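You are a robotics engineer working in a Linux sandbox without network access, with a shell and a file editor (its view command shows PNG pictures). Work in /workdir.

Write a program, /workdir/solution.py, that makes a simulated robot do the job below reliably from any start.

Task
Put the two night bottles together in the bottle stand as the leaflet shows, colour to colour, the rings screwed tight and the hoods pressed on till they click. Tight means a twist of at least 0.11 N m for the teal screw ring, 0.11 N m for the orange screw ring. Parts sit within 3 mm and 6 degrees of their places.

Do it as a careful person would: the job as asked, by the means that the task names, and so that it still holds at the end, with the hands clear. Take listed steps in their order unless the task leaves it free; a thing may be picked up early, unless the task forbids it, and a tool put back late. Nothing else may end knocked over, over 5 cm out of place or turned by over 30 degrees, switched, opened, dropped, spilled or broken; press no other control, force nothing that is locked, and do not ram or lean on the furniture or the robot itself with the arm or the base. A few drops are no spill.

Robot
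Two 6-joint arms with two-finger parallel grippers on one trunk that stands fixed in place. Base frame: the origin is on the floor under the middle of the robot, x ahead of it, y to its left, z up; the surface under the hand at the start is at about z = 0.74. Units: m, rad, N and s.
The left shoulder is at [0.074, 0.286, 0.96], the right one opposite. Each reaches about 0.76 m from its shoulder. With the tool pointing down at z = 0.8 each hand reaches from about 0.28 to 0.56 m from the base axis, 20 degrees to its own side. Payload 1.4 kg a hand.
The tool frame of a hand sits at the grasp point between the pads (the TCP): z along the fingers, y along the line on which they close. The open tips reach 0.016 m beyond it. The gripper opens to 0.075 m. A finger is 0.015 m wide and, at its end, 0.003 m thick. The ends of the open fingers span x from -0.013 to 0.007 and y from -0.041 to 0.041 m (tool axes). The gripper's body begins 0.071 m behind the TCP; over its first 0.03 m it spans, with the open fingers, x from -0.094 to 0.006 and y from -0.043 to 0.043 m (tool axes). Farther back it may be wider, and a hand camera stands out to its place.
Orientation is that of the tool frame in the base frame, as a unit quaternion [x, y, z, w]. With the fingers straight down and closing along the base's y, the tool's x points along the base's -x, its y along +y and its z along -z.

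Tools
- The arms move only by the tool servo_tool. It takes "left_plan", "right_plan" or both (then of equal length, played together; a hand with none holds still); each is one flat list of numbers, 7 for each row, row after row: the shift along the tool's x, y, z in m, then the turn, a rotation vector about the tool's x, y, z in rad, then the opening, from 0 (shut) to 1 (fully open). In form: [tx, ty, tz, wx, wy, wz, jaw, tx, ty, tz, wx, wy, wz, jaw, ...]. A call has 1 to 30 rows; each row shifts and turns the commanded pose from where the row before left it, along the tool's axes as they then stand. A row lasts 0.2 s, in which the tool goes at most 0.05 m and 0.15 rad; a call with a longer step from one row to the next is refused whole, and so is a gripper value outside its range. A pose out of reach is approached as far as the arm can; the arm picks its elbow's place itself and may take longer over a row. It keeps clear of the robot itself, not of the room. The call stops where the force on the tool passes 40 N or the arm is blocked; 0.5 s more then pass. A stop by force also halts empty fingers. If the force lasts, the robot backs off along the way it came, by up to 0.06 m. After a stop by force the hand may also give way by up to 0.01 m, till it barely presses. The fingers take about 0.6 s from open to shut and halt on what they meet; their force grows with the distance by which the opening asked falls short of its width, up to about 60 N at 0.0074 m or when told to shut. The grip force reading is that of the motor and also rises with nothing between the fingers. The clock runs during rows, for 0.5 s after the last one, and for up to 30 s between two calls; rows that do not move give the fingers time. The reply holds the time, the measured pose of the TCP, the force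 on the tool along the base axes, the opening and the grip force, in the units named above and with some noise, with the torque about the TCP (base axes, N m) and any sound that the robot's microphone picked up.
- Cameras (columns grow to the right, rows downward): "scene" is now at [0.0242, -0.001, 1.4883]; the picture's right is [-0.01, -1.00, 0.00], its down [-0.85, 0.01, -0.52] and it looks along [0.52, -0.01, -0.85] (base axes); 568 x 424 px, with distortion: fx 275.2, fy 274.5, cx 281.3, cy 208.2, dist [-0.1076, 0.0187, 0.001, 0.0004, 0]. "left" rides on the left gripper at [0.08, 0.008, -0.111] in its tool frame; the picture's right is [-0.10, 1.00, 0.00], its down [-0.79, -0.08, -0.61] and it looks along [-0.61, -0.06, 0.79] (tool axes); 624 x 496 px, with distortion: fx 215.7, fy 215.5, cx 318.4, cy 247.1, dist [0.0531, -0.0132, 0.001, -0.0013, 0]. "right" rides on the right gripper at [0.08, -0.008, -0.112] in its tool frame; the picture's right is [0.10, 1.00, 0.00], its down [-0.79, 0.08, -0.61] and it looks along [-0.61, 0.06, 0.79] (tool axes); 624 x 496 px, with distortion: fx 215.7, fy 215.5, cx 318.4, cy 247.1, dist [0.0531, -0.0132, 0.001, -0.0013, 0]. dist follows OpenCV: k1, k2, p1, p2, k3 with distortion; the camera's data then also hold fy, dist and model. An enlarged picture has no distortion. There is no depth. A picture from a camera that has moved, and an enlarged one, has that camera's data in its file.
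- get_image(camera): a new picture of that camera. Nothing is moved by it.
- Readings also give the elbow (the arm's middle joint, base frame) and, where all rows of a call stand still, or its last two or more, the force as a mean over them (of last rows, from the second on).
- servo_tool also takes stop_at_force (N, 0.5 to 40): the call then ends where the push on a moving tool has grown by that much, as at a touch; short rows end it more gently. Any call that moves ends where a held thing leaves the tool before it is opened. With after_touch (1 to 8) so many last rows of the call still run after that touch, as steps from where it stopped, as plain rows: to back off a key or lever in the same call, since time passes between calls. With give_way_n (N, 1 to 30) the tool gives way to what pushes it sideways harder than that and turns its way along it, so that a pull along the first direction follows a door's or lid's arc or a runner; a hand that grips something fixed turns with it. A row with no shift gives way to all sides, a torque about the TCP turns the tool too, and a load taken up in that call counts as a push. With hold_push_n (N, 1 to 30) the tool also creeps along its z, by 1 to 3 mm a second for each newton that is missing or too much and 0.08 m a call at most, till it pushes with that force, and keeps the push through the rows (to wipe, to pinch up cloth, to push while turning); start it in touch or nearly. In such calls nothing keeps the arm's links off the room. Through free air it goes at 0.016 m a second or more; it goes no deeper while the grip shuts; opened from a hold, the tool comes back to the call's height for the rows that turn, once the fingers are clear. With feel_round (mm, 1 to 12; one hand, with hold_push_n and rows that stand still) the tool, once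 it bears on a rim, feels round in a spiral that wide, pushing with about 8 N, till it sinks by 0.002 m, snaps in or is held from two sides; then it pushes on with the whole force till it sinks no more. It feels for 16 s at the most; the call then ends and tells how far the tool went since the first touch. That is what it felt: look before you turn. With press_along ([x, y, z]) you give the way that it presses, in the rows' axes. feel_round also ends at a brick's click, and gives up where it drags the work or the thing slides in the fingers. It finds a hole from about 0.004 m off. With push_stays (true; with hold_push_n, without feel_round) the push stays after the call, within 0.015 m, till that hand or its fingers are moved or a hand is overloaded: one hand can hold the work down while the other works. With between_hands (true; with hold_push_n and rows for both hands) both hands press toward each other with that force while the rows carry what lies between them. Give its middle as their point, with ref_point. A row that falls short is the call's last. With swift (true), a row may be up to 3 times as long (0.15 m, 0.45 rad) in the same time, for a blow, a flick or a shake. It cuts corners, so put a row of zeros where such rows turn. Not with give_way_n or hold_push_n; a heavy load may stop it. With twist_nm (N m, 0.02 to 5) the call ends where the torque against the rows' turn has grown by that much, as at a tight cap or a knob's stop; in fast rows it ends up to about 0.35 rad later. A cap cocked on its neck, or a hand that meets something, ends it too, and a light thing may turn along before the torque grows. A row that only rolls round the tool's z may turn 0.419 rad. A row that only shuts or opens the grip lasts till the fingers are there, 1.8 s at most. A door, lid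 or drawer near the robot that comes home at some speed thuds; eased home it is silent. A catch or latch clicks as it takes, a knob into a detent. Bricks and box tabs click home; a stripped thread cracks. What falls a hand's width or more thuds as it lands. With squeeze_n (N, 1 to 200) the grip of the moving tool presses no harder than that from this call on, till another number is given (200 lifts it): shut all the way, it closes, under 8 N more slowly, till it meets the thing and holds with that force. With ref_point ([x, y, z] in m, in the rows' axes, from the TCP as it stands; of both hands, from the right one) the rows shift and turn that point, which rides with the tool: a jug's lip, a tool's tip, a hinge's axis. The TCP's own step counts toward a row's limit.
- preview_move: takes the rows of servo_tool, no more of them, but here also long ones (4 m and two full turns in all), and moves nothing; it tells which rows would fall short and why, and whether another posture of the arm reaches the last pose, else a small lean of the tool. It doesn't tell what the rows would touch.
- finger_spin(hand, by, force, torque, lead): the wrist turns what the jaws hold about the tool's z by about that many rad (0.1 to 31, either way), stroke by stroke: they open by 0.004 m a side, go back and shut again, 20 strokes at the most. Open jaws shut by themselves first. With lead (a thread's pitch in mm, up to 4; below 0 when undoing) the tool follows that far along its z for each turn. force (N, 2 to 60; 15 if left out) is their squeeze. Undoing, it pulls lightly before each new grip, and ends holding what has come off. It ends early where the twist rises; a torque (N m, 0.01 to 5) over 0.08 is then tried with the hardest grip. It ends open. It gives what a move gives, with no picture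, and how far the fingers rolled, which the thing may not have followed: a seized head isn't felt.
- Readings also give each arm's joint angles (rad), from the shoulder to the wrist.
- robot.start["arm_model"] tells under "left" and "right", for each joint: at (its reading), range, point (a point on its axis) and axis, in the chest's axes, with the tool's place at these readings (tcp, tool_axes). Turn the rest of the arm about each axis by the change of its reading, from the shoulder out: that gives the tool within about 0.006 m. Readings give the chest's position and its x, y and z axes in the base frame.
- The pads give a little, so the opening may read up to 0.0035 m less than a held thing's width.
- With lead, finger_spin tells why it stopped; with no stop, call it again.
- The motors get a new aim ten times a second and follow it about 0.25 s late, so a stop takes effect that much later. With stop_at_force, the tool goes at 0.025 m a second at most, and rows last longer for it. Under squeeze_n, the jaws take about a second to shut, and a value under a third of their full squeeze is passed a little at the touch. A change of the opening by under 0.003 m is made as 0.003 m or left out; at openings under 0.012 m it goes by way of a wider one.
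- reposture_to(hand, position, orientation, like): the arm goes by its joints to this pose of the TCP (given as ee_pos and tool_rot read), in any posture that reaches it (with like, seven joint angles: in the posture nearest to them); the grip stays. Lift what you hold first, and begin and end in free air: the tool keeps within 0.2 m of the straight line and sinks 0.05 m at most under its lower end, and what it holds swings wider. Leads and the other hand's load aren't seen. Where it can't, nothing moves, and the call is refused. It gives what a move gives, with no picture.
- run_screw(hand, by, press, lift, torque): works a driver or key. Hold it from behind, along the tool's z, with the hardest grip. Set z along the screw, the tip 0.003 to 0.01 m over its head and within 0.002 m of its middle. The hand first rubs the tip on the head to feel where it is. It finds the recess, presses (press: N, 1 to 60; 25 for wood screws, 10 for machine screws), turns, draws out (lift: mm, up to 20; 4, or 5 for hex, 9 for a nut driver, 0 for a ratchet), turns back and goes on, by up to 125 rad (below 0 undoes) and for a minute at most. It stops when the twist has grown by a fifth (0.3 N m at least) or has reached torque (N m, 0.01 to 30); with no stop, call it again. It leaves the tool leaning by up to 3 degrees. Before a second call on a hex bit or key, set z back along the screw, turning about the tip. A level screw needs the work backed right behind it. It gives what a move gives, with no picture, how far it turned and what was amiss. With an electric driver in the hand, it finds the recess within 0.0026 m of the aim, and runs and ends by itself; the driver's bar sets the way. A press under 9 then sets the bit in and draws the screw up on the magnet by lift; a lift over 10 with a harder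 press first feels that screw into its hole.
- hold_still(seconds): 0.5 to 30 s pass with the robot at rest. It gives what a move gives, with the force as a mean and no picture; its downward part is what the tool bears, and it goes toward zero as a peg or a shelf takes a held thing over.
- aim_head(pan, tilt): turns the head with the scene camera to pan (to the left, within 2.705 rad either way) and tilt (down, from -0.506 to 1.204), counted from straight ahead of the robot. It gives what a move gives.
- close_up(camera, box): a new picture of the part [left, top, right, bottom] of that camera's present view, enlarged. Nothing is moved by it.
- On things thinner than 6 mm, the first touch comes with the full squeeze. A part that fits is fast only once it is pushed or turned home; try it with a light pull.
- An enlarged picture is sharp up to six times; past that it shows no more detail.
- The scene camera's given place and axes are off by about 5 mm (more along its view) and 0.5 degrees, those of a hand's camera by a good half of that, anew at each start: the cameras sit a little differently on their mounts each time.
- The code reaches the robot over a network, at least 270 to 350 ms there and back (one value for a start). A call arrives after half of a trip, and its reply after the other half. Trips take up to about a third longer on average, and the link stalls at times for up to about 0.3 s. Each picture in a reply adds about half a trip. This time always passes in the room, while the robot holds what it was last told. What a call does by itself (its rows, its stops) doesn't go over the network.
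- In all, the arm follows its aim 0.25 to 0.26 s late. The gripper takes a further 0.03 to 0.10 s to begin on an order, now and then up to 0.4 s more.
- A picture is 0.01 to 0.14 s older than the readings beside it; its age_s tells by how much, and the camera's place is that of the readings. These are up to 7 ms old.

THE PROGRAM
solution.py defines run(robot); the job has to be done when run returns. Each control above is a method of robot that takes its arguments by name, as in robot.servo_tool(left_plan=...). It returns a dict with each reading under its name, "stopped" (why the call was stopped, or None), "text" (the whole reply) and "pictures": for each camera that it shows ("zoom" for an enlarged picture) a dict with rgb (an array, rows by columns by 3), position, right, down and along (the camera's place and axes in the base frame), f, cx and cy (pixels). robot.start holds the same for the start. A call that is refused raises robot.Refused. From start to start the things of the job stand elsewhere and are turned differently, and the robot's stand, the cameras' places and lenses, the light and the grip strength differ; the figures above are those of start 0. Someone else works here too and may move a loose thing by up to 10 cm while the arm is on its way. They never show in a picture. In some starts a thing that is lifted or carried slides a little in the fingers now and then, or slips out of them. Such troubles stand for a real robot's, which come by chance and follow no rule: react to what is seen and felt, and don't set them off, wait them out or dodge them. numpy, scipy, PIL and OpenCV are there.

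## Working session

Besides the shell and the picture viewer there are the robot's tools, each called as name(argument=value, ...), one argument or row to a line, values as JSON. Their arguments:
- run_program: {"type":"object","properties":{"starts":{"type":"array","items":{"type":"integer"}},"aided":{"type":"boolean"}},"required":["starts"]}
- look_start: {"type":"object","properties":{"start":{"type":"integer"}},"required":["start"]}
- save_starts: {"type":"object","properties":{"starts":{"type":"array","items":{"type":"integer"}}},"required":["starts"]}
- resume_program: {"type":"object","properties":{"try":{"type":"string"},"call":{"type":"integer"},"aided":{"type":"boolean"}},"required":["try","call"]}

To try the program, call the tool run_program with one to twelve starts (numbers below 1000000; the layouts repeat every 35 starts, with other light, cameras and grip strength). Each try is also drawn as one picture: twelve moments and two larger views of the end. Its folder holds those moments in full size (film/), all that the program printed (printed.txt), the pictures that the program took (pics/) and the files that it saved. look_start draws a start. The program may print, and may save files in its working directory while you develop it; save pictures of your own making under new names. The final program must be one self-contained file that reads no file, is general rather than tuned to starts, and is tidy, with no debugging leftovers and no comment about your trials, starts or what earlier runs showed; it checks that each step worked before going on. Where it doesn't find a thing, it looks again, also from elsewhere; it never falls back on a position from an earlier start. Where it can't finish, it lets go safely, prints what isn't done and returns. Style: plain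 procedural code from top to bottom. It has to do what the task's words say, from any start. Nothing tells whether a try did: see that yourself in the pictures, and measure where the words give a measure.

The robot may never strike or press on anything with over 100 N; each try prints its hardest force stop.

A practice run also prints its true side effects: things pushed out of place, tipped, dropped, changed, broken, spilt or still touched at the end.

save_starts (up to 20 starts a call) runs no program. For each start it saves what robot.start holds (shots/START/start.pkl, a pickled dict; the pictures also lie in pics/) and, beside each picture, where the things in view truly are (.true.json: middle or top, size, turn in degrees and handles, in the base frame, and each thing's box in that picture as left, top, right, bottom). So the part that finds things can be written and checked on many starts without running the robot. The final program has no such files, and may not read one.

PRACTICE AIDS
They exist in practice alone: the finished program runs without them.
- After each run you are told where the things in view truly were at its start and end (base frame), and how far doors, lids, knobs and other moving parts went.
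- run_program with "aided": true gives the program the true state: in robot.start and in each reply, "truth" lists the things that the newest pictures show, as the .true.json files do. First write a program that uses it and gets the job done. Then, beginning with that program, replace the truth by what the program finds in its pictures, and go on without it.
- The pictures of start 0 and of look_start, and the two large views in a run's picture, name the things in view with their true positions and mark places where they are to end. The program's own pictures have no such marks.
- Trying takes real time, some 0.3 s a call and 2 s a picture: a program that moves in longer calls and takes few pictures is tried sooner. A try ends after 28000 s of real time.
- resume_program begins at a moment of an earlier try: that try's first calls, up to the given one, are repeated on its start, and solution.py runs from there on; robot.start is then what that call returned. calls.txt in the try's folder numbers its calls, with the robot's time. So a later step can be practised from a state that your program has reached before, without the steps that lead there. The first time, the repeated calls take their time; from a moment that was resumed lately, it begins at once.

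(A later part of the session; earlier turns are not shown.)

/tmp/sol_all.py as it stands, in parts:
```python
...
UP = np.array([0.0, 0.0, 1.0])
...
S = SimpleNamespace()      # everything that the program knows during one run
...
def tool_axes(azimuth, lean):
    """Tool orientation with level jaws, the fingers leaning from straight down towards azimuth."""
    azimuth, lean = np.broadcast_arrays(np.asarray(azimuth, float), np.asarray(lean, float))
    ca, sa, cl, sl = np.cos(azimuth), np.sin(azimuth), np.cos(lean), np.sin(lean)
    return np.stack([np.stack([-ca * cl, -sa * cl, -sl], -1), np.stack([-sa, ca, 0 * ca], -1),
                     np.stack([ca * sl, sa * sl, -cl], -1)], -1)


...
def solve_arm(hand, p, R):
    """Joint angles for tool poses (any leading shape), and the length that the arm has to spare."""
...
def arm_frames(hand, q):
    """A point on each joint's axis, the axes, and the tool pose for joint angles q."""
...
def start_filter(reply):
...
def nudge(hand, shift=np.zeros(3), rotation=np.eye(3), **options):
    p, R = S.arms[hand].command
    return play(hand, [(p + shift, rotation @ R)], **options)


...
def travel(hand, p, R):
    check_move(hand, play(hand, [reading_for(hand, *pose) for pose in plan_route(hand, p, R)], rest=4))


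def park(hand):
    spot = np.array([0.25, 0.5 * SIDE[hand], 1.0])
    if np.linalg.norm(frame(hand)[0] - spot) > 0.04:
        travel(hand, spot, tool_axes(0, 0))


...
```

```bash
cd /workdir && cat src/g_steps.py
```

```text
# ---------------------------------------------------------------- keeping track of the parts

def middle_of(name):
    p, R, _ = frame(name)
    return p + R[:, 2] * SHAPES[S.parts[name].kind].height / 2


def missing():
    return [name for name, part in S.parts.items() if not part.known and part.kind != "sleeve"]


def check_table(view):
    """Takes in all the parts in a view, and forgets those that should show plainly but are not there."""
    fits = observe(view, sorted(S.parts, key=lambda name: np.linalg.norm(frame(name)[0] - view.p) if located(name) else 0))
    for name, fit in fits.items():
        plain = fit.share > 0.55 and view.f[0] / np.linalg.norm(middle_of(name) - view.p) > 500
        if plain and fit.quality < 0.25 and S.parts[name].parent is None:
            kind = S.parts[name].kind
            for lost in [f"{colour} {kind}" for colour in COLOURS] if kind in PLATES else [name]:
                S.parts[lost].known = False
    return fits


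def survey():
    """Finds the parts with the head's camera, and any that it doesn't show with the hands' cameras."""
    for hand in SIDE:
        park(hand)
    whole = whole_view("scene")
    S.leaflet = find_leaflet(whole)
    tiles = [enlarged_view("scene", np.array([0.47, y, TABLE]), 0.27) for y in (0.33, 0, -0.33)]
    for tile in tiles:
        check_table(tile)
    search(tiles)
    for name in S.parts:
        if located(name) and S.parts[name].parent is None and frame(name)[1][2, 2] < 0.95:
            observe(enlarged_view("scene", middle_of(name), 0.07), S.parts)
    for hand, side in SIDE.items():
        for x, y, azimuth in ((0.33, 0.42, -0.5), (0.4, 0.2, -0.3), (0.4, 0.0, -0.7), (0.3, 0.1, -1.3)):
            if missing() and held_by(hand) is None:
                travel(hand, np.array([x, y * side, 0.97]), tool_axes(azimuth * side, 0.1))
                search([whole_view(hand)])
        park(hand)


def look_round(hand):
    """Checks the table from the hand's camera, and looks for what has been moved. True if all is as it was."""
    view, before = whole_view(hand), missing()
    check_table(view)
    if missing() == before:
        return True
    search([view])
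    return False


def look_closely(hand, name, others=()):
    """Fits a part, and these others, in an enlarged picture. True if that part was seen."""
    shape = SHAPES[S.parts[name].kind]
    view = enlarged_view(hand, middle_of(name) - UP * 0.012 * bool(others), max(0.055, shape.height * 0.75))
    fits = observe(view, [*others, name])
    return name in fits and fits[name].good


def take_hold(hand, name):
    """Notes that a part now rides with the hand, square between the pads."""
    (p, R, _), (foot, axes, _) = frame(hand), frame(name)
    across, axis = np.array([0.0, 1, 0]), unit(axes[:, 2] @ R * [1, 0, 1])
    put_part(name, hand, (foot - p) @ R * [1, 0, 1], [0.0005, 0.0003, 0.0005, 0.008, 0.01],
             np.stack([np.cross(across, axis), across, axis], -1))


def allow_for_sliding(name, slide, swing):
    """A held part may have slid along the pads, and swung about the line between them."""
    block = S.block[name]
    pivoting = np.r_[np.cross([0, 1, 0], S.x[block][:3] - [0, 0, 0.01]), 0, 1] * swing
    loosen(name, [slide, 0, slide, 0, 0])
    S.P[block, block] += np.outer(pivoting, pivoting)


def carrying_pose(hand, name, foot, axes, spin):
    """The tool pose that has the held part at foot, axes, with the jaws turned by spin about its axis."""
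    (p, R, _), (own_foot, own_axes, _) = frame(hand), frame(name)
    across = R[:, 1] @ own_axes
    M = axes @ rot(UP * (spin - np.arctan2(-across[0], across[1]))) @ own_axes.T
    return foot + M @ (p - own_foot), M @ R


# ---------------------------------------------------------------- picking and placing

def go_over(hand, p, R, height):
    """Parks the other hand, and takes this one to hover over the pose."""
    park(next(other for other in SIDE if other != hand))
    travel(hand, p + UP * height, R)


def pick(name, plan):
    hand, kind = plan.hand, S.parts[name].kind
    offset, hold = (table[plan.grip] for table in grip_table(kind))

    def goal():
        foot, axes, _ = frame(name)
        return foot + axes @ offset, axes @ hold

    S.arms[hand].jaw = plan.opening / OPEN
    height = rise_for(name, *frame(name)[:2], *goal(), plan.opening, 0.05)
    go_over(hand, *goal(), height)
    loosen(name, [0.003, 0.003, 0, 0, 0])
    require(look_round(hand), "something has been moved")
    way = way_in(goal()[1])
    for gap in (0.045, 0.022):
        approach(hand, goal, way, [gap])
        loosen(name, [0.001, 0.001, 0, 0, 0])
        if not look_closely(hand, name):
            S.parts[name].known = False
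            raise Setback(f"the {name} is not where it was")
    centre(hand, goal, way, 0.018, 0.0015)
    left = approach(hand, goal, way, [0.009, 0.004, 0.0015, 0])
    require(left < 0.003, f"the fingers met something at the {name}")
    centre(hand, goal, way, 0, 0.0012)
    set_jaws(hand, 0, rest=6, squeeze_n=GRIPS[kind][2])
    require(gripping(hand, name), f"the jaws did not close on the {name} as they should")
    take_hold(hand, name)
    rise(hand, height)


def bring(hand, name, end, depth, close, support):
    """Carries the held part to the pose end(), the last of the way straight down past the parts support."""
    narrow = jaw_widths(S.parts[name].kind)[1]
    p, R = (np.array(column) for column in zip(*(carrying_pose(hand, name, *end(), spin) for spin in AZIMUTHS)))
    height = rise_for(name, *end(), p, R, narrow, depth + 0.015)
    cost = rate(hand, p, R, narrow, height, support)
    require(np.isfinite(cost.min()), f"the {name} can't be taken to its place in this grip")
    best = cost.argmin()

    def goal():
        return carrying_pose(hand, name, *end(), AZIMUTHS[best])

    go_over(hand, *goal(), height[best])
    allow_for_sliding(name, 0.003, 0.08)
    unmoved = look_round(hand)
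    require(unmoved or (all(map(located, support)) and np.linalg.norm(goal()[0] - p[best]) < 0.015), "the stand has been moved")
    require(look_closely(hand, name, support), f"the {name} does not show in the {hand} hand")
    for _ in range(3):
        if depth > close + 0.02:
            centre(hand, goal, UP, depth + 0.01, 0.003)
        approach(hand, goal, UP, [close + 0.014, close + 0.007])
        allow_for_sliding(name, 0.001, 0.03)
        look_closely(hand, name, support)
        centre(hand, goal, UP, close + 0.005, 0.0008)
        left = approach(hand, goal, UP, [*np.arange(close, 0.004, -0.005), 0.003, 0.001, 0])
        if left < 0.0035:
            return
        rise(hand, close + 0.014 - left)
    raise Setback(f"the {name} does not go down into its place")


def let_go(hand, name, parent, deviations):
    """Opens the jaws, notes the part as resting on parent, and lifts the hand clear."""
    kind = S.parts[name].kind
    (foot, axes, _), (p, R, _) = frame(name), frame(parent)
    unload(hand)
    set_jaws(hand, jaw_widths(kind)[1] + 0.004, rest=4)
    put_part(name, parent, (foot - p) @ R, deviations, R.T @ turn_onto(UP, axes[:, 2]))
    rise(hand, 0.05, way_in(frame(hand)[1]))


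def seat_of(name):
    """What a part is seated on, and the pose of its foot there."""
    base, height = f"{S.parts[name].colour} {SEATS[S.parts[name].kind][0]}", SEATS[S.parts[name].kind][1]
    p, R, _ = frame(base)
    return base, p + R[:, 2] * height, np.eye(3)


def seat(hand, name):
    """Puts the held part in its place on the stand, and looks whether it sits right."""
    kind, colour = S.parts[name].kind, S.parts[name].colour
    _, height, depth, close = SEATS[kind]
    base, support = seat_of(name)[0], [f"{colour} socket", *stack_of(name)]
    loosen(f"{colour} socket", [0.001, 0.001, 0, 0, 0])
    S.clicks = 0
    bring(hand, name, lambda: seat_of(name)[1:], depth, close, support)
    if kind == "hood":
        press(hand, 24)
    let_go(hand, name, base, [0.0015, 0.0015, 0.002, 0.04, 0.04])
    loosen(f"{colour} socket", [0.0007, 0.0007, 0, 0, 0])
    if not look_closely(hand, name, support):
        loosen(name, [0.005, 0.005, 0.005, 0.2, 0.2])
        S.parts[name].known = look_closely(hand, name, support)
        require(S.parts[name].known, f"the {name} does not show in its place")
    foot, axes, _ = frame(name)
    miss = foot - seat_of(name)[1]
    require(np.linalg.norm((miss + axes[:, 2] * depth)[:2]) < 0.003 and miss[2] < 0.0025 and axes[2, 2] > np.cos(0.09),
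            f"the {name} sits askew")
    S.parts[name].seated, S.parts[name].fast = True, kind != "ring"
    if kind == "teat":
        put_part(name, base, np.r_[S.x[S.block[name]][:2], height], [0.0007, 0.0007, 0.0003, 0.005, 0.005])
    else:
        put_part(name, base, UP * height, [0.0004, 0.0004, 0.001 if kind == "ring" else 0.0003, 0.004, 0.004])


def press(hand, force):
    """Presses straight down with this force for a moment."""
    play(hand, [], rest=10, hold_push_n=force, press_along=(-UP @ S.arms[hand].command[1]).tolist())


def back_off():
    """After a setback: opens a hand that holds nothing, and lifts both hands clear of the table."""
    for hand in SIDE:
        name = held_by(hand)
        if name is not None and not gripping(hand, name):
            S.parts[name].known = False
            name = None
        if name is None and S.reply[hand + "_gripper_force"] > 2:
            set_jaws(hand, min(OPEN, S.reply[hand + "_opening"] + 0.014), rest=3)
        p, R, _ = frame(hand)
        height = hover_rise(moving_points(hand), p, R, 0)
        if height > 0.005 or free_distance(placed(moving_points(hand), p, R)).min() < 0.012:
            nudge(hand, UP * max(height, 0.04), step=0.012)


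def fit_in(name):
    """Takes a part from wherever it is to its place on the stand."""
    kind = S.parts[name].kind
    if not all(map(located, (name, seat_of(name)[0]))) or missing():
        survey()
    require(located(name) and located(seat_of(name)[0]), f"the {name} or its place is not to be seen")
    hand = S.parts[name].parent
    if hand not in SIDE:
        plan = plan_move(name, frame(name)[:2], seat_of(name)[1:], SEATS[kind][2], stack_of(name))
        require(plan is not None, f"the {name} can't be reached")
        pick(name, plan)
        hand = plan.hand
    seat(hand, name)


# ---------------------------------------------------------------- screwing

def plan_strokes(name):
    """The hand, the lean and the range of azimuths that turn a ring best."""
    foot, plans = seat_of(name)[1], []
    for hand in SIDE:
        cost = rate_grips(hand, name, foot - UP * 0.002, np.eye(3), OPEN, 0.05, stack_of(name))
        for lean, start, count in np.ndindex(len(LEANS), len(AZIMUTHS), 19):
            if count >= 5:
                worst = cost[lean, (start - np.arange(count + 1)) % len(AZIMUTHS)].max()
                plans.append((worst + 18 / (count - 2), hand, lean, AZIMUTHS[start], AZIMUTHS[count]))
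    best = min(plans)
    require(np.isfinite(best[0]), f"the {name} can't be reached for turning")
    return best[1:]


def screw_on(name):
    """Screws a ring down in strokes. The push keeps the bottle from turning along, and limits the twist."""
    hand, lean, start, sweep = plan_strokes(name)
    offset, hold = (table[lean, 0] for table in grip_table("ring"))
    support = [f"{S.parts[name].colour} socket", *(other for other in stack_of(name) if other != name)]
    pushing = dict(turn=0.1, rest=0, hold_push_n=16, press_along=(-UP @ hold).tolist())

    def goal(turned=0.0):
        spin = rot(UP * (start - turned))
        return frame(name)[0] + spin @ offset, spin @ hold

    def turned_so_far():
        across = frame(hand)[1][:, 1]
        return (start - np.arctan2(-across[0], across[1]) + 1) % (2 * np.pi) - 1

    def arc(first, last):
        """Poses from the present one round the ring's axis."""
        angles = np.linspace(first, last, int(abs(last - first) / 0.095) + 2)
        poses = [reading_for(hand, *goal(angle)) for angle in angles]
        p, R = S.arms[hand].command
        return [(p + spot - poses[0][0], axes) for spot, axes in poses[1:]]

    S.arms[hand].jaw = 1.0
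    go_over(hand, *goal(), 0.05)
    look_round(hand)
    approach(hand, goal, UP, [0.025, 0.012])
    for _ in range(int(14 / sweep) + 3):
        loosen(name, [0, 0, 0.001, 0, 0])
        loosen(support[0], [0.0007, 0.0007, 0, 0, 0])
        require(look_closely(hand, name, support), f"the {name} does not show on its bottle")
        approach(hand, goal, UP, [0.003, 0.001, 0])
        centre(hand, goal, UP, 0, 0.0009)
        set_jaws(hand, 0, rest=5, squeeze_n=40)
        require(gripping(hand, name), f"the jaws did not close on the {name} as they should")
        press(hand, 16)
        reply = play(hand, arc(0, sweep - 0.35), twist_nm=0.15, **pushing)
        S.x[S.block[name]][2] -= THREAD_PITCH * turned_so_far() / (2 * np.pi)
        tight = False
        if "torque" in (reply["stopped"] or ""):
            press(hand, 16)
            reply = play(hand, arc(turned_so_far(), turned_so_far() + 0.35), **pushing)
            tight = reply[hand + "_ft_torque"][2] > 0.17
        unload(hand)
        set_jaws(hand, OPEN, rest=3)
        rise(hand, 0.005)
        if tight:
            loosen(name, [0, 0, 0.001, 0, 0])
            look_closely(hand, name, support)
            if S.x[S.block[name]][2] < TIGHT_HEIGHT + 0.0012:
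                S.parts[name].fast = True
                return rise(hand, 0.045)
        check_move(hand, play(hand, arc(turned_so_far(), 0), rest=4))
    raise Setback(f"the {name} does not get tight")


# ---------------------------------------------------------------- the job

def share_out(kind):
    """Tubes and teats have no colour: gives each bottle the one that is easier to bring to it."""
    a, b = (f"{colour} {kind}" for colour in COLOURS)
    if all(S.parts[name].known and S.parts[name].parent is None for name in (a, b)):
        plans = [plan_move(name, frame(source)[:2], seat_of(name)[1:], SEATS[kind][2], [source, *stack_of(name)])
                 for name in (a, b) for source in (a, b)]
        costs = [plan.cost if plan else 20 for plan in plans]
        if costs[1] + costs[2] < costs[0] + costs[3]:
            S.block[a], S.block[b], S.parts[a].R, S.parts[b].R = S.block[b], S.block[a], S.parts[b].R, S.parts[a].R


def get_ready(robot):
    cv2.setNumThreads(1)
    S.robot = robot
    start_filter(robot.start)
    call("aim_head", pan=0.0, tilt=1.02)
    for hand in SIDE:
        park(hand)
        picture = robot.close_up(camera=hand, box=[230, 170, 430, 330])["pictures"]["zoom"]
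        observe_fingers(take_in(hand, picture))
    survey()


def still_to_do():
    """The parts that are not yet fitted, in the leaflet's order."""
    names = [f"{colour} {kind}" for kind in SEATS for colour in COLOURS]
    return [name for name in names if not (S.parts[name].seated and S.parts[name].fast)]


def assemble():
    setbacks = dict.fromkeys(S.parts, 0)
    while still_to_do():
        kind = S.parts[still_to_do()[0]].kind
        names = [name for name in still_to_do() if S.parts[name].kind == kind]
        name = min(names, key=lambda name: (not S.parts[name].seated, S.parts[name].parent is None, setbacks[name]))
        try:
            if S.parts[name].seated:
                screw_on(name)
            else:
                if kind in ("tube", "teat") and len(names) == 2:
                    share_out(kind)
                fit_in(name)
        except Setback as setback:
            print(f"{setback}")
            back_off()
            setbacks[name] += 1
            if setbacks[name] > 4:
                return


def run(robot):
    get_ready(robot)
    assemble()
    for hand in SIDE:
        park(hand)
    print("Not done: " + ", ".join(still_to_do()) if still_to_do() else "Both bottles are put together.")
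```

```bash
cd /workdir && cat > dev/fric1.py <<'EOF'
from load import *
for s in (6,23):
    D=pickle.load(open(f'/workdir/runs/020_start{s}/fric.pkl','rb'))
    print('start',s)
    prev=None
    for i,(tag,cmd,read,q,F,t) in enumerate(D[:50]):
        qc=solve_arm('left',*cmd)[0];qr=solve_arm('left',*read)[0]
        if prev is not None:
            print(tag[:4],'dq_cmd',np.round((qc-prev[0])*1000).astype(int),'dq_read',np.round((qr-prev[1])*1000).astype(int),'e',np.round((qc-qr)*1000).astype(int),'dp',np.round((cmd[0]-read[0])*1000,1),F)
        prev=qc,qr
    break
EOF
cd dev && python3 fric1.py
```

```text
start 6
move dq_cmd [ -5 -16  40 -29  -3  -1] dq_read [ -6  -2  20 -14  -1  -1] e [  0  -7  12 -17   2   8] dp [ 0.9 -1.3  0.5] [1.62, -2.92, 1.79]
move dq_cmd [ -3   5 -15  12  -2  -2] dq_read [-4 -1 -3  0 -1  1] e [ 1 -1  0 -5  1  5] dp [ 0.2 -1.1  0.6] [-2.32, 2.7, -1.41]
move dq_cmd [  2  11 -21  17   2   9] dq_read [  3   1 -10   0   1   3] e [  0   9 -10  13   1  11] dp [-0.7  0.8 -1.6] [-2.96, 4.73, -1.19]
move dq_cmd [ -2  -8  17 -11  -2   0] dq_read [-1  2  1  3 -2 -3] e [-1 -2  5 -1  1 13] dp [-0.5  0.6 -0.6] [1.06, -1.41, 1.42]
move dq_cmd [ 17  20 -40  25   7  16] dq_read [ 14  17 -37  22   1  24] e [2 1 2 2 7 6] dp [-0.4  0.8 -1.4] [-4.18, 6.92, -2.23]
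move dq_cmd [-2 -5  9 -2  3 -4] dq_read [ 1 -5 16 -5  1  1] e [-1  1 -4  4  9  1] dp [1.5 1.1 0.7] [2.98, -4.14, 1.58]
rest dq_cmd [0 0 0 0 0 0] dq_read [ 0 -1  1 -1  0  0] e [-1  1 -6  5  9  1] dp [1.5 1.  0.8] [2.54, -3.82, 1.28]
move dq_cmd [ 3 -3  3  5  6  1] dq_read [ 2  1 -2  3  6  1] e [ 0 -3 -1  7  9  1] dp [0.3 2.1 1.2] [1.82, -1.36, 0.26]
move dq_cmd [-1 -1  1  2 -1 -7] dq_read [ 1 -2  5  0  5 -2] e [-2 -1 -5  9  3 -4] dp [0.6 1.8 1.5] [0.26, -0.25, -1.39]
move dq_cmd [-1  4  9 -8 -2 -1] dq_read [ 0  1 10  1  1  1] e [-2  2 -6  1  0 -6] dp [ 1.7 -0.2  0.9] [2.43, -3.88, 1.68]
move dq_cmd [  2  -8  30 -26   3  -6] dq_read [  1   0  13 -10   1  -1] e [ -2  -6  11 -15   3 -11] dp [ 2.2 -0.1  0.3] [2.56, -3.09, 1.89]
move dq_cmd [ -1  -2  20 -18  -4  -2] dq_read [ -3  -4  34 -29  -2  -2] e [  0  -5  -3  -4   1 -10] dp [ 1.4 -1.   3.3] [4.41, -6.94, 1.54]
move dq_cmd [ -1   2  12 -11  -3   0] dq_read [-2  3  5 -7 -2 -4] e [ 1 -6  4 -8  0 -6] dp [ 0.4 -1.2  2.1] [0.6, -1.24, -0.88]
rest dq_cmd [0 0 0 0 0 0] dq_read [ 0 -2  3 -3  1  0] e [ 1 -4  1 -5 -1 -6] dp [ 0.4 -1.2  1.9] [0.71, -1.28, -0.5]
move dq_cmd [ -5 -13  28 -20  -7  -2] dq_read [ -4 -10  25 -15  -5  -1] e [  0  -7   3 -10  -2  -7] dp [ 0.9 -1.7  2.5] [3.9, -6.9, 1.21]
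move dq_cmd [ 3  4 -6  1 -1  0] dq_read [ 2 -3  3 -6  1 -1] e [ 1  0 -6 -3 -5 -6] dp [ 0.2 -2.3  1.6] [-1.9, 2.24, -1.62]
move dq_cmd [  3   7 -10   5   8  -1] dq_read [ 1  1 -2 -1  3  1] e [  3   6 -15   3   0  -8] dp [ 0.5 -2.7  1.6] [2.52, -3.92, 1.28]
move dq_cmd [ -5  28 -26  -1   1  -2] dq_read [ -5  23 -29   0  -3  -6] e [  3  11 -12   1   4  -5] dp [ 0.8 -2.  -1.4] [-4.69, 6.55, -1.61]
move dq_cmd [  2 -13  13  -1  -7   1] dq_read [ 3 -3  4 -1  1  1] e [ 2  1 -3  1 -4 -5] dp [-0.9 -1.1  0.7] [0.96, -1.95, 0.68]
move dq_cmd [ 1  0  0  0 -1  4] dq_read [ 3  2 -6  3 -1 -1] e [ 0 -2  3 -1 -3  0] dp [-0.7 -0.2  0.2] [-1.0, 2.07, -1.31]
rest dq_cmd [0 0 0 0 0 0] dq_read [0 0 1 0 0 0] e [ 0 -2  2 -1 -3  0] dp [-0.6 -0.2  0.2] [0.95, -0.76, 0.33]
move dq_cmd [-1 -3 -9  5 -4 -5] dq_read [ 0 -2  2 -1  3  1] e [ -1  -3  -9   5 -10  -7] dp [-0.3 -1.2  3.8] [-0.03, 0.15, -1.99]
move dq_cmd [  1 -12  24 -18  -6   9] dq_read [ -1  -7  13  -4 -13  -1] e [ 1 -8  2 -9 -3  3] dp [ 0.2 -2.3  3.6] [4.2, -6.5, 1.23]
move dq_cmd [  2   3  11 -11   5   1] dq_read [  2  -4  22 -19   3   1] e [ 1 -1 -9 -1 -1  2] dp [ 0.8 -2.3  3.3] [4.44, -6.44, 1.32]
move dq_cmd [ -1  -5  26 -24  -4  -3] dq_read [ -3  -5  27 -24  -4  -1] e [  3  -2 -10  -1  -1   0] dp [ 0.2 -3.   3.9] [4.31, -7.05, 0.98]
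move dq_cmd [  1   0  16 -15   4   4] dq_read [ 3  1  4 -8  2  0] e [ 0 -3  2 -8  0  4] dp [ 0.6 -1.5  1. ] [2.12, -3.07, 1.21]
move dq_cmd [-1  7  4 -5 -5 -6] dq_read [  0   2  15 -14   1   1] e [ -1   2 -10   2  -6  -3] dp [ 0.7 -1.7  1.9] [2.43, -3.64, 1.29]
rest dq_cmd [0 0 0 0 0 0] dq_read [ 0  0  1 -1  0  0] e [ -1   2 -11   3  -6  -4] dp [ 0.8 -1.7  2. ] [2.58, -3.75, 1.61]
move dq_cmd [ 3 -5 12 -5  2  6] dq_read [ 2 -5 12 -6  0  2] e [  0   1 -12   4  -3   1] dp [ 0.5 -1.8  2.6] [1.85, -2.25, 0.07]
move dq_cmd [  0   7 -10   9   5   3] dq_read [  1   4 -17   3   1   2] e [-1  4 -5 10  1  2] dp [-0.2  1.4 -0.9] [-3.85, 6.17, -1.44]
move dq_cmd [ -7 -16  26 -11  -4  -5] dq_read [-4 -4 18  2 -1 -2] e [-4 -8  3 -4 -3 -1] dp [1.7 0.2 3. ] [4.11, -6.4, 0.64]
move dq_cmd [ 3 -3  6 -6  7 11] dq_read [  2 -12  23 -11   1   2] e [ -3   2 -15   1   4   8] dp [ 3.  -1.9  3.5] [4.8, -6.77, 0.7]
move dq_cmd [  1   4 -15  15   0   1] dq_read [ -1   1 -26   7  -2   2] e [-1  4 -4  9  5  6] dp [-0.   1.7 -1.3] [-0.53, 0.91, -2.02]
move dq_cmd [ 19   7 -11   1  14  16] dq_read [20  5 -9  3 15 13] e [-1  6 -6  7  5  9] dp [ 0.7  0.8 -1.1] [-0.21, 1.81, 0.03]
rest dq_cmd [0 0 0 0 0 0] dq_read [0 0 0 0 0 0] e [-1  6 -7  7  5  9] dp [ 0.7  0.8 -1. ] [-0.26, 0.9, 0.32]
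move dq_cmd [ 0 -7 11 -6  1  5] dq_read [-1 -3 20 -4  1  7] e [  0   2 -15   5   4   8] dp [ 1.6 -1.6  3. ] [3.52, -6.18, 0.9]
move dq_cmd [-15  21 -38  19  -3 -12] dq_read [-15  18 -49  18  -2  -2] e [ 0  5 -4  7  4 -2] dp [ 0.1  1.4 -1.7] [-4.43, 6.37, -1.47]
move dq_cmd [  0   2  12 -13   0  -3] dq_read [ 2  2 11 -2  2  0] e [-2  6 -2 -3  2 -4] dp [ 1.6 -0.  -1.9] [-2.75, 3.88, -0.2]
move dq_cmd [ -1   4   9 -10  -3   1] dq_read [-3  1 11 -9 -1  0] e [ 0  9 -3 -3  0 -4] dp [ 0.9 -0.8 -2.9] [0.0, 0.06, 1.51]
move dq_cmd [ 0 10 -2  0  0  0] dq_read [ 2 13 -5 -2  2  0] e [-2  6 -1 -1 -1 -4] dp [ 0.8  0.4 -2.5] [-3.46, 5.13, -0.83]
move dq_cmd [ 3  5  6 -7 10  5] dq_read [ 1  9  5 -3  2  2] e [ 0  2  1 -5  6  0] dp [ 1.4 -0.2 -1.2] [-2.49, 3.43, 0.08]
rest dq_cmd [0 0 0 0 0 0] dq_read [ 0 -2  4 -4 -1  0] e [ 0  4 -3 -1  7  0] dp [ 1.2 -0.  -1.2] [-4.03, 6.52, -1.23]
trav dq_cmd [-1002  -437   482   -26   -12   -20] dq_read [-1004  -435   488   -25    -1   -19] e [ 3  2 -9 -2 -4 -1] dp [ 2.8 -1.6  1.8] [2.21, -0.25, -0.4]
move dq_cmd [  4  18 -25   9   7   3] dq_read [  6  14 -27   1   3   1] e [ 0  6 -7  6  0  1] dp [ 0.3 -0.1 -0.6] [-5.48, 0.3, -1.76]
move dq_cmd [ -5  23  -9 -13  -3 -10] dq_read [-2 20 -6 -2 -3 -2] e [ -3   9 -10  -5   0  -8] dp [ 3.7  1.3 -0.4] [-4.98, -0.14, -1.12]
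move dq_cmd [  4   1 -13   6   0  10] dq_read [  3   9 -24   5   1   1] e [-1  1  1 -4 -1  2] dp [ 0.6  0.3 -0.5] [-5.66, 0.24, -1.76]
move dq_cmd [ -1   8 -16  12   2  -9] dq_read [ -3   8 -15   4  -1  -3] e [ 0  0 -1  5  1 -4] dp [-1.   0.4 -0.1] [-5.61, 0.14, -1.81]
move dq_cmd [ 4  4 -4  2  5 -3] dq_read [  4   7 -10   5   3   1] e [ 0 -2  5  1  4 -9] dp [-1.4  0.9 -0.4] [-5.6, 0.32, -1.74]
move dq_cmd [-1  0  4 -7 -4 -9] dq_read [  0  -3  14  -4  -2 -10] e [ 0  1 -5 -1  2 -7] dp [1.5 0.7 1.1] [2.69, 0.24, 0.75]
```

```bash
cd /workdir && cat > dev/fric1.py <<'EOF'
from load import *
for s in (6,23):
    D=pickle.load(open(f'/workdir/runs/020_start{s}/fric.pkl','rb'))
    A=[];b=[];E=[];dQ=[]
    prev=None
    for i,(tag,cmd,read,q,F,t) in enumerate(D):
        qc=solve_arm('left',*cmd)[0];qr=solve_arm('left',*read)[0]
        pts,ax,p,R=arm_frames('left',qr);J=np.hstack([np.cross(ax,p-pts),ax]).T
        M=np.linalg.inv(J.T)[:3]*(qc-qr)
        A.append(M);b.append(F)
        if prev is not None and tag=='move': E.append(qc-qr);dQ.append(qr-prev)
        prev=qr
        if i<2: print(qr,q)
    A=np.vstack(A);b=np.ravel(b);k=np.linalg.lstsq(A,b,rcond=None)[0];print(k,b.std(),(b-A@k).std())
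    E=np.array(E)*1000;dQ=np.array(dQ)*1000
    for j in range(6):
        for lo,hi in((-99,-12),(-12,-5),(-5,5),(5,12),(12,99)):
            m=(dQ[:,j]>lo)&(dQ[:,j]<=hi)
            if m.sum(): print('  j%d'%j,(lo,hi),m.sum(),'%.1f +- %.1f'%(E[m,j].mean(),E[m,j].std()),end=' |')
        print()
EOF
cd dev && python3 fric1.py; head -c 1500 ../runs/019_start6/texts.txt
```

```text
[ 0.9886  0.7466  0.9134  1.1343  1.5628 -0.019 ] [0.988, 0.745, 0.0, 0.916, 1.133, 1.562, -0.019]
[ 0.9824  0.7446  0.9337  1.1207  1.5615 -0.0195] [0.983, 0.744, 0.0, 0.935, 1.119, 1.562, -0.019]
[  13.7687 -133.185    41.0703  -43.8976  -32.2748  -10.232 ] 2.4858398373319446 1.8631041006491231
  j0 (-99, -12) 3 -0.9 +- 0.7 |  j0 (-12, -5) 8 -0.2 +- 1.8 |  j0 (-5, 5) 80 -0.4 +- 1.7 |  j0 (5, 12) 13 0.2 +- 2.5 |  j0 (12, 99) 4 -0.5 +- 1.3 |
  j1 (-99, -12) 4 -6.1 +- 4.6 |  j1 (-12, -5) 10 -4.0 +- 2.5 |  j1 (-5, 5) 74 -0.6 +- 4.3 |  j1 (5, 12) 12 -0.4 +- 3.4 |  j1 (12, 99) 8 4.4 +- 4.3 |
  j2 (-99, -12) 15 -1.9 +- 5.3 |  j2 (-12, -5) 15 -3.2 +- 5.3 |  j2 (-5, 5) 25 -1.7 +- 5.7 |  j2 (5, 12) 19 -0.6 +- 3.5 |  j2 (12, 99) 34 -1.5 +- 6.5 |
  j3 (-99, -12) 28 -6.1 +- 4.2 |  j3 (-12, -5) 18 -6.3 +- 4.3 |  j3 (-5, 5) 48 -0.4 +- 6.3 |  j3 (5, 12) 8 9.0 +- 4.1 |  j3 (12, 99) 6 3.2 +- 4.9 |
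  j4 (-99, -12) 1 -2.6 +- 0.0 |  j4 (-12, -5) 3 -4.0 +- 2.0 |  j4 (-5, 5) 97 0.1 +- 4.5 |  j4 (5, 12) 6 6.7 +- 2.6 |  j4 (12, 99) 1 4.6 +- 0.0 |
  j5 (-99, -12) 1 -7.7 +- 0.0 |  j5 (-12, -5) 4 -5.6 +- 1.1 |  j5 (-5, 5) 91 -0.3 +- 5.3 |  j5 (5, 12) 8 8.3 +- 4.1 |  j5 (12, 99) 4 8.5 +- 1.6 |
[ 0.9922  0.7445  0.9022  1.1493  1.5631 -0.0155] [0.993, 0.745, 0.0, 0.901, 1.15, 1.564, -0.016]
[ 0.9822  0.7526  0.8953  1.1491  1.5626 -0.0182] [0.983, 0.752, 0.0, 0.897, 1.147, 1.564, -0.016]
[  2.8104 -97.1124  22.0896 -31.1838 -11.3001 -22.7613] 2.4009412277104025 1.9895051609444325
  j0 (-99, -12) 3 -2.5 +- 2.3 |  j0 (-12, -5) 11 -1.0 +- 2.1 |  j0 (-5, 5) 82 -0.7 +- 2.0 |  j0 (5, 12) 9 -0.8 +- 1.0 |  j0 (12, 99) 3 -2.0 +- 1.4 |
  j1 (-99, -12) 6 -1.6 +- 3.7 |  j1 (-12, -5) 3 -1.3 +- 2.1 |  j1 (-5, 5) 80 0.6 +- 5.1 |  j1 (5, 12) 15 3.6 +- 2.9 |  j1 (12, 99) 4 5.1 +- 1.8 |
  j2 (-99, -12) 11 2.1 +- 4.2 |  j2 (-12, -5) 13 5.6 +- 3.9 |  j2 (-5, 5) 28 5.5 +- 5.3 |  j2 (5, 12) 27 5.2 +- 3.9 |  j2 (12, 99) 29 4.2 +- 5.9 |
  j3 (-99, -12) 27 -11.4 +- 4.6 |  j3 (-12, -5) 20 -12.8 +- 4.9 |  j3 (-5, 5) 52 -8.0 +- 5.8 |  j3 (5, 12) 6 0.5 +- 5.0 |  j3 (12, 99) 3 0.2 +- 1.1 |
  j4 (-12, -5) 4 -7.2 +- 0.9 |  j4 (-5, 5) 98 0.2 +- 7.2 |  j4 (5, 12) 6 5.6 +- 3.9 |
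  j5 (-99, -12) 2 -4.3 +- 1.5 |  j5 (-12, -5) 8 -7.1 +- 3.0 |  j5 (-5, 5) 90 -0.1 +- 4.7 |  j5 (5, 12) 5 5.9 +- 1.5 |  j5 (12, 99) 3 3.3 +- 2.9 |
#1 aim_head {'pan': 0.0, 'tilt': 1.02}
time_s: 1.3
left_ee_pos: [0.2833, 0.4219, 0.9578]
left_tool_rot: [-0.004, 1.0, 0.001, -0.004]
left_ft_force: [0.1, 0.0, 0.7]
left_ft_torque: [-0.01, 0.01, 0.02]
left_opening: 0.0751
left_gripper_force: 0.0
left_joint angles: [-0.426, 0.094, 0.0, 1.817, 1.237, 1.576, -0.417]
left_elbow: [0.1009, 0.3179, 1.2229]
right_ee_pos: [0.285, -0.5676, 0.9611]
right_tool_rot: [0.004, 1.0, -0.003, 0.003]
right_ft_force: [0.5, 0.9, -0.9]
right_ft_torque: [-0.04, 0.0, 0.01]
right_opening: 0.0751
right_gripper_force: 0.0
right_joint angles: [-0.784, 0.41, 0.0, 1.403, 1.319, 1.573, -0.773]
right_elbow: [0.1491, -0.3878, 1.2021]
chest position: [0.0, 0.0001, 0.96]
chest axes: [[1.0, 0.0, 0.0], [0.0, 1.0, 0.0], [0.0, 0.0, 1.0]]
head pan, tilt: [-0.002, 1.021]

#2 servo_tool {'left_plan': (8, [0.0332, 0.0784, -0.042, 0.002, -0.008, 0.008], 1.0)}
time_s: 3.7
left_ee_pos: [0.2515, 0.5008, 0.9988]
left_tool_rot: [-0.004, 1.0, 0.004, 0.0]
left_ft_force: [-0.1, -1.2, -0.4]
left_mean force: [-0.73, -0.77, -1.23]
left_ft_torque: [0.05, 0.05, 0.04]
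left_opening: 0.0751
left_gripper_force: 0.1
left_joint angles: [-0.703, 0.14, 0.0, 1.6, 1.396, 1.576, -0.695]
left_elbow: [0.1029, 0.3371, 1.2209]
right_ee_pos: [0.285, -0.5676, 0.9612]
right_tool_rot: [0.005, 1.0, -0.003, 0.003]
right_ft_force: [0.1, 0.0, 0.8]
right_mean force: [-0.11, -0.14, 0.02]
right_ft_torque: [0.0, -0.01, 0.01]
right_opening: 0.0751
right_gripper_force: 0.1
right_joint angles: [-0.784, 0.41, 0.0,
```

```bash
cd /workdir && cat > dev/fric0.py <<'EOF'
from load import *
def run(robot):
    S.robot=robot;start_filter(robot.start);out=[]
    park('right')
    def rec(tag):
        a=S.arms['left'];out.append((tag,a.command,a.read,S.reply['left_ft_torque'],S.reply.get('left_mean force'),S.reply['time_s']))
    p,az,l=(.40,.0,.99),-.7,.35
    travel('left',np.array(p),tool_axes(az,l));rec('travel')
    for i in range(30): nudge('left',-UP*.001,rest=3);rec('d1')
    for i in range(20): nudge('left',UP*.0015,rest=3);rec('u1.5')
    for i in range(15): nudge('left',-UP*.004,step=.001,rest=3);rec('d4slow')
    for i in range(5): nudge('left',UP*.012,step=.004,rest=3);rec('u12')
    for i in range(15): nudge('left',-UP*.004,step=.004,rest=3);rec('d4fast')
    for i in range(20): nudge('left',np.array([np.cos(az),np.sin(az),0])*.001,rest=3);rec('out1')
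    for i in range(20): nudge('left',-np.array([np.cos(az),np.sin(az),0])*.001,rest=3);rec('in1')
    pickle.dump(out,open('fric.pkl','wb'))
EOF
cat solution.py
```

```text
import sys; sys.path.insert(0,'/workdir/dev')
from fric0 import run
```

run_program(
  starts=[6,23],
  aided=true,
)

```text
start 6: the program ran to its end; ended at 229 s after 127 calls; force stops 0; side effects: none; picture: runs/021_start6/film.png
truly, at the start (base frame, m): bottle stand middle [0.335, -0.059, 0.758], turned 94.0 degrees; teal wide bottle middle [0.491, 0.241, 0.79], turned -48.0 degrees; vent tube middle [0.478, 0.069, 0.779], turned -115.0 degrees; wide teat middle [0.407, 0.168, 0.759], turned -179.0 degrees; orange wide bottle middle [0.468, -0.18, 0.79], turned 3.0 degrees; vent tube middle [0.384, -0.259, 0.779], turned 138.0 degrees; wide teat middle [0.596, -0.344, 0.759], turned 55.0 degrees; teal screw ring middle [0.544, 0.332, 0.748], turned 0.0 degrees; teal bottle hood middle [0.268, 0.271, 0.767], turned -89.0 degrees; orange screw ring middle [0.445, -0.286, 0.748], turned 44.0 degrees; orange bottle hood middle [0.619, -0.248, 0.767], turned 152.0 degrees
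truly, at the end (base frame, m): bottle stand middle [0.335, -0.059, 0.758], turned 94.0 degrees; teal wide bottle middle [0.491, 0.241, 0.79], turned -48.0 degrees; vent tube middle [0.478, 0.069, 0.779], turned -115.0 degrees; wide teat middle [0.407, 0.168, 0.759], turned -179.0 degrees; orange wide bottle middle [0.468, -0.18, 0.79], turned 3.0 degrees; vent tube middle [0.384, -0.259, 0.779], turned 138.0 degrees; wide teat middle [0.596, -0.344, 0.759], turned 55.0 degrees; teal screw ring middle [0.544, 0.332, 0.748], turned 0.0 degrees; teal bottle hood middle [0.268, 0.271, 0.767], turned -89.0 degrees; orange screw ring middle [0.445, -0.286, 0.748], turned 44.0 degrees; orange bottle hood middle [0.619, -0.248, 0.767], turned 152.0 degrees; tube holder middle [0.57, 0.0, 0.777], turned -90.0 degrees; leaflet middle [0.787, -0.013, 0.873], turned -87.0 degrees

start 23: the program ran to its end; ended at 243 s after 127 calls; force stops 0; side effects: none; picture: runs/021_start23/film.png
truly, at the start (base frame, m): bottle stand middle [0.454, 0.05, 0.758], turned -90.0 degrees; teal wide bottle middle [0.301, 0.3, 0.79], turned -26.0 degrees; vent tube middle [0.55, 0.126, 0.779], turned -102.0 degrees; wide teat middle [0.356, 0.027, 0.759], turned -36.0 degrees; orange wide bottle middle [0.466, -0.109, 0.79], turned 3.0 degrees; vent tube middle [0.446, 0.261, 0.779], turned 160.0 degrees; wide teat middle [0.488, -0.193, 0.759], turned 84.0 degrees; teal screw ring middle [0.521, 0.377, 0.748], turned 10.0 degrees; teal bottle hood middle [0.529, 0.262, 0.767], turned 166.0 degrees; orange screw ring middle [0.346, -0.142, 0.748], turned -103.0 degrees; orange bottle hood middle [0.352, -0.318, 0.767], turned 21.0 degrees; tube holder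 middle [0.571, 0.04, 0.777], turned -88.0 degrees
truly, at the end (base frame, m): bottle stand middle [0.454, 0.05, 0.758], turned -90.0 degrees; teal wide bottle middle [0.301, 0.3, 0.79], turned -26.0 degrees; vent tube middle [0.55, 0.126, 0.779], turned -102.0 degrees; wide teat middle [0.356, 0.027, 0.759], turned -36.0 degrees; orange wide bottle middle [0.466, -0.109, 0.79], turned 3.0 degrees; vent tube middle [0.446, 0.261, 0.779], turned 160.0 degrees; wide teat middle [0.488, -0.193, 0.759], turned 84.0 degrees; teal screw ring middle [0.521, 0.377, 0.748], turned 10.0 degrees; teal bottle hood middle [0.529, 0.262, 0.767], turned 166.0 degrees; orange screw ring middle [0.346, -0.142, 0.748], turned -103.0 degrees; orange bottle hood middle [0.352, -0.318, 0.767], turned 21.0 degrees; tube holder middle [0.571, 0.04, 0.777], turned -88.0 degrees; leaflet middle [0.754, 0.089, 0.873], turned -81.0 degrees
```

```bash
cd /workdir && cat > dev/fric1.py <<'EOF'
from load import *
for s in (6,):
    D=pickle.load(open(f'/workdir/runs/021_start{s}/fric.pkl','rb'))
    q0=solve_arm('left',*D[0][1])[0];u=np.array([np.cos(-.7),np.sin(-.7),0])
    for i,(tag,cmd,read,T,F,t) in enumerate(D[:86]):
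        qc=solve_arm('left',*cmd)[0];qr=solve_arm('left',*read)[0]
        pts,ax,p,R=arm_frames('left',qr);J=np.hstack([np.cross(ax,p-pts),ax]).T
        tau=J.T@np.r_[F,T];d=(cmd[0]-read[0])*1000
        print(tag,'c',np.round((qc-q0)[1:4]*1000).astype(int),'r',np.round((qr-q0)[1:4]*1000).astype(int),'e',np.round((qc-qr)[1:4]*1000).astype(int),'tau',np.round(tau[1:4],2),'dp %.1f %.1f'%(d@u,d[2]))
EOF
cd dev && python3 fric1.py
```

```text
travel c [0 0 0] r [  2 -13  13] e [ -2  13 -13] tau [1.01 2.11 1.76] dp 0.7 -2.5
d1 c [-1  6 -5] r [  5 -18  17] e [ -6  23 -22] tau [-0.08  0.49  0.64] dp 0.6 -3.3
d1 c [-2 11 -9] r [  5 -10  14] e [ -7  22 -23] tau [-0.63 -0.27  0.14] dp 1.2 -2.2
d1 c [ -3  17 -14] r [ 6 -7 10] e [ -9  24 -24] tau [-0.77 -0.4   0.09] dp 0.9 -2.3
d1 c [ -4  23 -19] r [3 5 2] e [ -7  17 -20] tau [-0.25 -0.2  -0.02] dp 1.4 -1.1
d1 c [ -5  28 -23] r [4 9 0] e [ -9  19 -23] tau [-0.62 -0.96 -0.64] dp 1.7 -0.8
d1 c [ -6  34 -28] r [ 3 18 -6] e [ -9  16 -22] tau [-0.77 -1.58 -1.27] dp 2.0 0.1
d1 c [ -7  39 -32] r [ 3 17 -6] e [-10  22 -26] tau [0.16 0.2  0.15] dp 1.9 -0.8
d1 c [ -8  44 -37] r [  5  17 -11] e [-12  28 -26] tau [-0.63 -0.79 -0.47] dp 0.4 -1.6
d1 c [ -8  50 -41] r [  2  35 -21] e [-10  15 -20] tau [-0.71 -1.6  -1.31] dp 1.6 0.8
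d1 c [ -9  55 -46] r [  3  36 -24] e [-13  19 -22] tau [-0.67 -1.44 -1.15] dp 1.1 0.7
d1 c [-10  60 -50] r [  3  36 -24] e [-13  25 -26] tau [-0.61 -1.36 -1.13] dp 1.1 -0.3
d1 c [-11  65 -55] r [  2  40 -29] e [-12  25 -26] tau [-0.82 -1.45 -1.06] dp 0.9 -0.9
d1 c [-11  70 -59] r [  2  39 -28] e [-14  31 -31] tau [0.14 0.44 0.42] dp 0.8 -1.9
d1 c [-12  76 -63] r [  5  38 -30] e [-17  38 -34] tau [-0.68 -1.05 -0.71] dp 0.1 -2.2
d1 c [-13  81 -68] r [  2  52 -41] e [-15  29 -27] tau [-0.54 -0.88 -0.62] dp 0.4 -0.9
d1 c [-13  86 -72] r [  4  53 -43] e [-17  33 -29] tau [-0.84 -1.25 -0.83] dp -0.1 -1.0
d1 c [-14  91 -76] r [  0  69 -54] e [-14  21 -22] tau [-0.74 -1.59 -1.28] dp 0.7 0.7
d1 c [-15  95 -81] r [  2  69 -54] e [-16  26 -27] tau [-0.7  -1.86 -1.61] dp 0.8 0.5
d1 c [-15 100 -85] r [  2  73 -58] e [-17  27 -27] tau [-0.7  -1.74 -1.45] dp 0.6 0.5
d1 c [-16 105 -89] r [ -1  80 -65] e [-15  25 -24] tau [-0.57 -1.61 -1.4 ] dp 0.5 0.4
d1 c [-16 110 -94] r [ -1  85 -68] e [-16  25 -26] tau [-0.69 -1.8  -1.52] dp 0.8 0.6
d1 c [-17 115 -98] r [ -1  88 -72] e [-15  27 -26] tau [-0.66 -1.68 -1.4 ] dp 0.4 0.0
d1 c [ -17  120 -102] r [ -1  95 -78] e [-16  24 -25] tau [-0.77 -2.05 -1.74] dp 0.6 1.0
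d1 c [ -18  124 -106] r [ -8 112 -94] e [-10  12 -12] tau [-0.72 -2.   -1.71] dp 0.3 1.4
d1 c [ -18  129 -111] r [ -8 118 -97] e [-10  11 -14] tau [-0.85 -2.15 -1.79] dp 0.9 1.7
d1 c [ -19  134 -115] r [ -11  123 -101] e [ -7  11 -14] tau [-0.52 -1.86 -1.67] dp 0.9 0.6
d1 c [ -19  138 -119] r [  -9  123 -104] e [-10  15 -15] tau [-0.69 -1.84 -1.56] dp 0.3 0.7
d1 c [ -19  143 -123] r [  -8  124 -106] e [-12  19 -17] tau [-0.67 -1.69 -1.4 ] dp 0.1 0.3
d1 c [ -20  147 -127] r [ -13  137 -114] e [ -7  10 -13] tau [-0.78 -2.11 -1.76] dp 1.0 0.7
d1 c [ -20  152 -132] r [ -10  134 -114] e [-10  17 -18] tau [ 0.2  -0.18 -0.28] dp 0.5 -0.1
u1.5 c [ -20  145 -125] r [ -13  136 -114] e [ -7   9 -11] tau [-0.7  -1.81 -1.51] dp 0.6 0.7
u1.5 c [ -19  138 -119] r [ -13  133 -115] e [-6  5 -4] tau [ 0.94  0.47 -0.09] dp -0.0 1.5
u1.5 c [ -18  131 -113] r [ -11  121 -115] e [-7 10  2] tau [0.98 1.29 0.77] dp -2.6 0.2
u1.5 c [ -18  124 -106] r [ -10  111 -106] e [-8 13 -1] tau [0.62 0.65 0.28] dp -2.7 -0.3
u1.5 c [ -17  117 -100] r [ -13  111 -105] e [-4  6  5] tau [0.6  0.77 0.42] dp -2.6 -0.2
u1.5 c [-16 110 -94] r [-12  99 -93] e [-4 11  0] tau [1.   1.59 1.08] dp -2.3 -1.4
u1.5 c [-16 103 -87] r [-12  92 -89] e [-3 11  1] tau [1.04 1.82 1.33] dp -2.6 -1.8
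u1.5 c [-15  95 -81] r [-10  82 -81] e [-4 13  0] tau [1.11 1.99 1.48] dp -2.9 -2.0
u1.5 c [-14  88 -74] r [ -9  72 -72] e [-5 16 -2] tau [0.94 1.88 1.45] dp -2.9 -2.4
u1.5 c [-13  81 -68] r [-10  68 -65] e [-3 13 -3] tau [0.91 1.75 1.31] dp -1.9 -2.5
u1.5 c [-12  73 -61] r [-11  65 -61] e [-1  8  0] tau [1.01 1.7  1.22] dp -1.6 -2.0
u1.5 c [-11  65 -55] r [ -9  56 -55] e [-1 10  0] tau [1.1  2.09 1.6 ] dp -2.1 -2.3
u1.5 c [-10  57 -48] r [ -9  50 -50] e [-1  8  2] tau [1.23 2.26 1.72] dp -2.1 -1.9
u1.5 c [ -8  50 -41] r [ -4  31 -37] e [-5 18 -5] tau [0.75 1.6  1.31] dp -2.6 -3.1
u1.5 c [ -7  42 -34] r [ -6  33 -34] e [-2  9  0] tau [1.03 1.78 1.32] dp -1.7 -1.8
u1.5 c [ -6  34 -28] r [ -6  28 -29] e [0 5 1] tau [0.99 1.79 1.36] dp -1.3 -1.5
u1.5 c [ -4  25 -21] r [  0   8 -17] e [-5 17 -4] tau [1.1  2.29 1.9 ] dp -2.5 -2.8
u1.5 c [ -3  17 -14] r [ -1   4 -14] e [-2 13  0] tau [1.1  2.15 1.7 ] dp -2.5 -2.9
u1.5 c [-2  9 -7] r [ 0 -2 -7] e [-2 10  0] tau [0.97 1.84 1.47] dp -2.0 -2.1
u1.5 c [0 0 0] r [-2 -4 -7] e [2 4 7] tau [0.38 1.02 0.88] dp -2.3 -2.3
d4slow c [ -4  23 -19] r [ -3  20 -10] e [-1  3 -9] tau [-0.77 -1.62 -1.31] dp 1.6 -0.0
d4slow c [ -8  44 -37] r [ -2  41 -28] e [-5  3 -9] tau [-0.72 -1.93 -1.69] dp 1.4 1.7
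d4slow c [-11  65 -55] r [ -9  70 -50] e [-2 -5 -4] tau [-0.68 -1.94 -1.68] dp 2.0 2.4
d4slow c [-13  86 -72] r [ -8  76 -62] e [ -6   9 -10] tau [-0.62 -1.17 -0.86] dp 0.5 0.1
d4slow c [-16 105 -89] r [ -9 104 -84] e [-6  1 -6] tau [-0.79 -2.01 -1.67] dp 1.1 2.7
d4slow c [ -18  124 -106] r [ -12  125 -103] e [-6 -1 -4] tau [-0.67 -1.94 -1.67] dp 1.2 3.1
d4slow c [ -19  143 -123] r [ -12  143 -120] e [-7  0 -4] tau [-0.74 -2.03 -1.69] dp 1.0 3.3
d4slow c [ -21  161 -140] r [ -16  164 -137] e [-5 -3 -3] tau [-0.52 -1.75 -1.51] dp 1.4 3.3
d4slow c [ -22  178 -156] r [ -17  179 -153] e [-5 -1 -3] tau [-0.58 -1.75 -1.46] dp 1.1 2.5
d4slow c [ -22  195 -173] r [ -16  202 -175] e [-7 -7  3] tau [-0.8  -2.05 -1.63] dp 1.1 4.9
d4slow c [ -23  211 -189] r [ -18  212 -183] e [-5  0 -6] tau [-0.24 -0.91 -0.78] dp 1.6 2.5
d4slow c [ -23  227 -205] r [ -18  234 -207] e [-5 -7  3] tau [-0.6  -1.46 -1.11] dp 1.2 4.0
d4slow c [ -23  243 -220] r [ -20  253 -224] e [ -3 -10   4] tau [-0.7  -1.53 -1.13] dp 1.6 4.0
d4slow c [ -22  258 -236] r [ -18  264 -239] e [-5 -6  3] tau [-0.72 -1.21 -0.79] dp 0.8 3.5
d4slow c [ -21  273 -251] r [ -21  285 -257] e [ -1 -12   6] tau [-0.68 -1.33 -0.92] dp 1.7 3.6
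u12 c [ -23  227 -205] r [ -19  236 -224] e [-4 -9 19] tau [0.98 1.49 0.91] dp -2.4 3.5
u12 c [ -22  178 -156] r [ -18  188 -176] e [ -3 -10  20] tau [0.85 1.31 0.81] dp -2.4 3.6
u12 c [ -18  124 -106] r [ -18  143 -129] e [  0 -19  22] tau [1.06 1.4  0.81] dp -1.2 4.4
u12 c [-11  65 -55] r [-18  95 -83] e [  7 -29  28] tau [0.89 1.53 1.11] dp -0.7 4.2
u12 c [0 0 0] r [-15  31 -25] e [ 15 -31  25] tau [0.97 2.01 1.62] dp 0.4 1.7
d4fast c [ -4  23 -19] r [-13  44 -26] e [  9 -21   8] tau [-0.53 -0.39 -0.05] dp 2.5 2.1
d4fast c [ -8  44 -37] r [-13  60 -44] e [  5 -16   8] tau [-0.76 -0.5  -0.04] dp 1.5 1.9
d4fast c [-11  65 -55] r [-14  83 -62] e [  4 -18   8] tau [-0.7  -1.1  -0.75] dp 1.9 3.3
d4fast c [-13  86 -72] r [-15 106 -83] e [  1 -21  10] tau [-0.63 -1.6  -1.33] dp 1.9 5.1
d4fast c [-16 105 -89] r [ -17  128 -100] e [  1 -23  10] tau [-0.69 -1.93 -1.63] dp 2.4 5.7
d4fast c [ -18  124 -106] r [ -17  140 -114] e [ -1 -15   7] tau [-0.82 -1.8  -1.4 ] dp 1.6 4.6
d4fast c [ -19  143 -123] r [ -18  164 -134] e [ -1 -21  11] tau [-0.55 -1.88 -1.65] dp 2.0 6.2
d4fast c [ -21  161 -140] r [ -18  183 -150] e [ -2 -22  11] tau [-0.7  -2.06 -1.74] dp 2.5 7.0
d4fast c [ -22  178 -156] r [ -21  198 -168] e [ -1 -20  11] tau [-0.72 -1.71 -1.34] dp 1.9 5.9
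d4fast c [ -22  195 -173] r [ -20  214 -185] e [ -2 -19  12] tau [-0.54 -1.66 -1.38] dp 1.8 6.2
d4fast c [ -23  211 -189] r [ -19  227 -196] e [ -4 -16   8] tau [-0.74 -2.01 -1.62] dp 2.1 5.9
d4fast c [ -23  227 -205] r [ -20  244 -214] e [ -3 -17  10] tau [-0.48 -1.35 -1.08] dp 1.8 5.8
d4fast c [ -23  243 -220] r [ -21  259 -231] e [ -1 -16  10] tau [-0.59 -1.36 -1.01] dp 1.5 4.9
d4fast c [ -22  258 -236] r [ -22  277 -249] e [  0 -19  13] tau [-0.58 -1.11 -0.75] dp 1.6 4.8
d4fast c [ -21  273 -251] r [ -22  290 -260] e [  1 -17   9] tau [-0.16 -0.76 -0.66] dp 2.1 4.3
```

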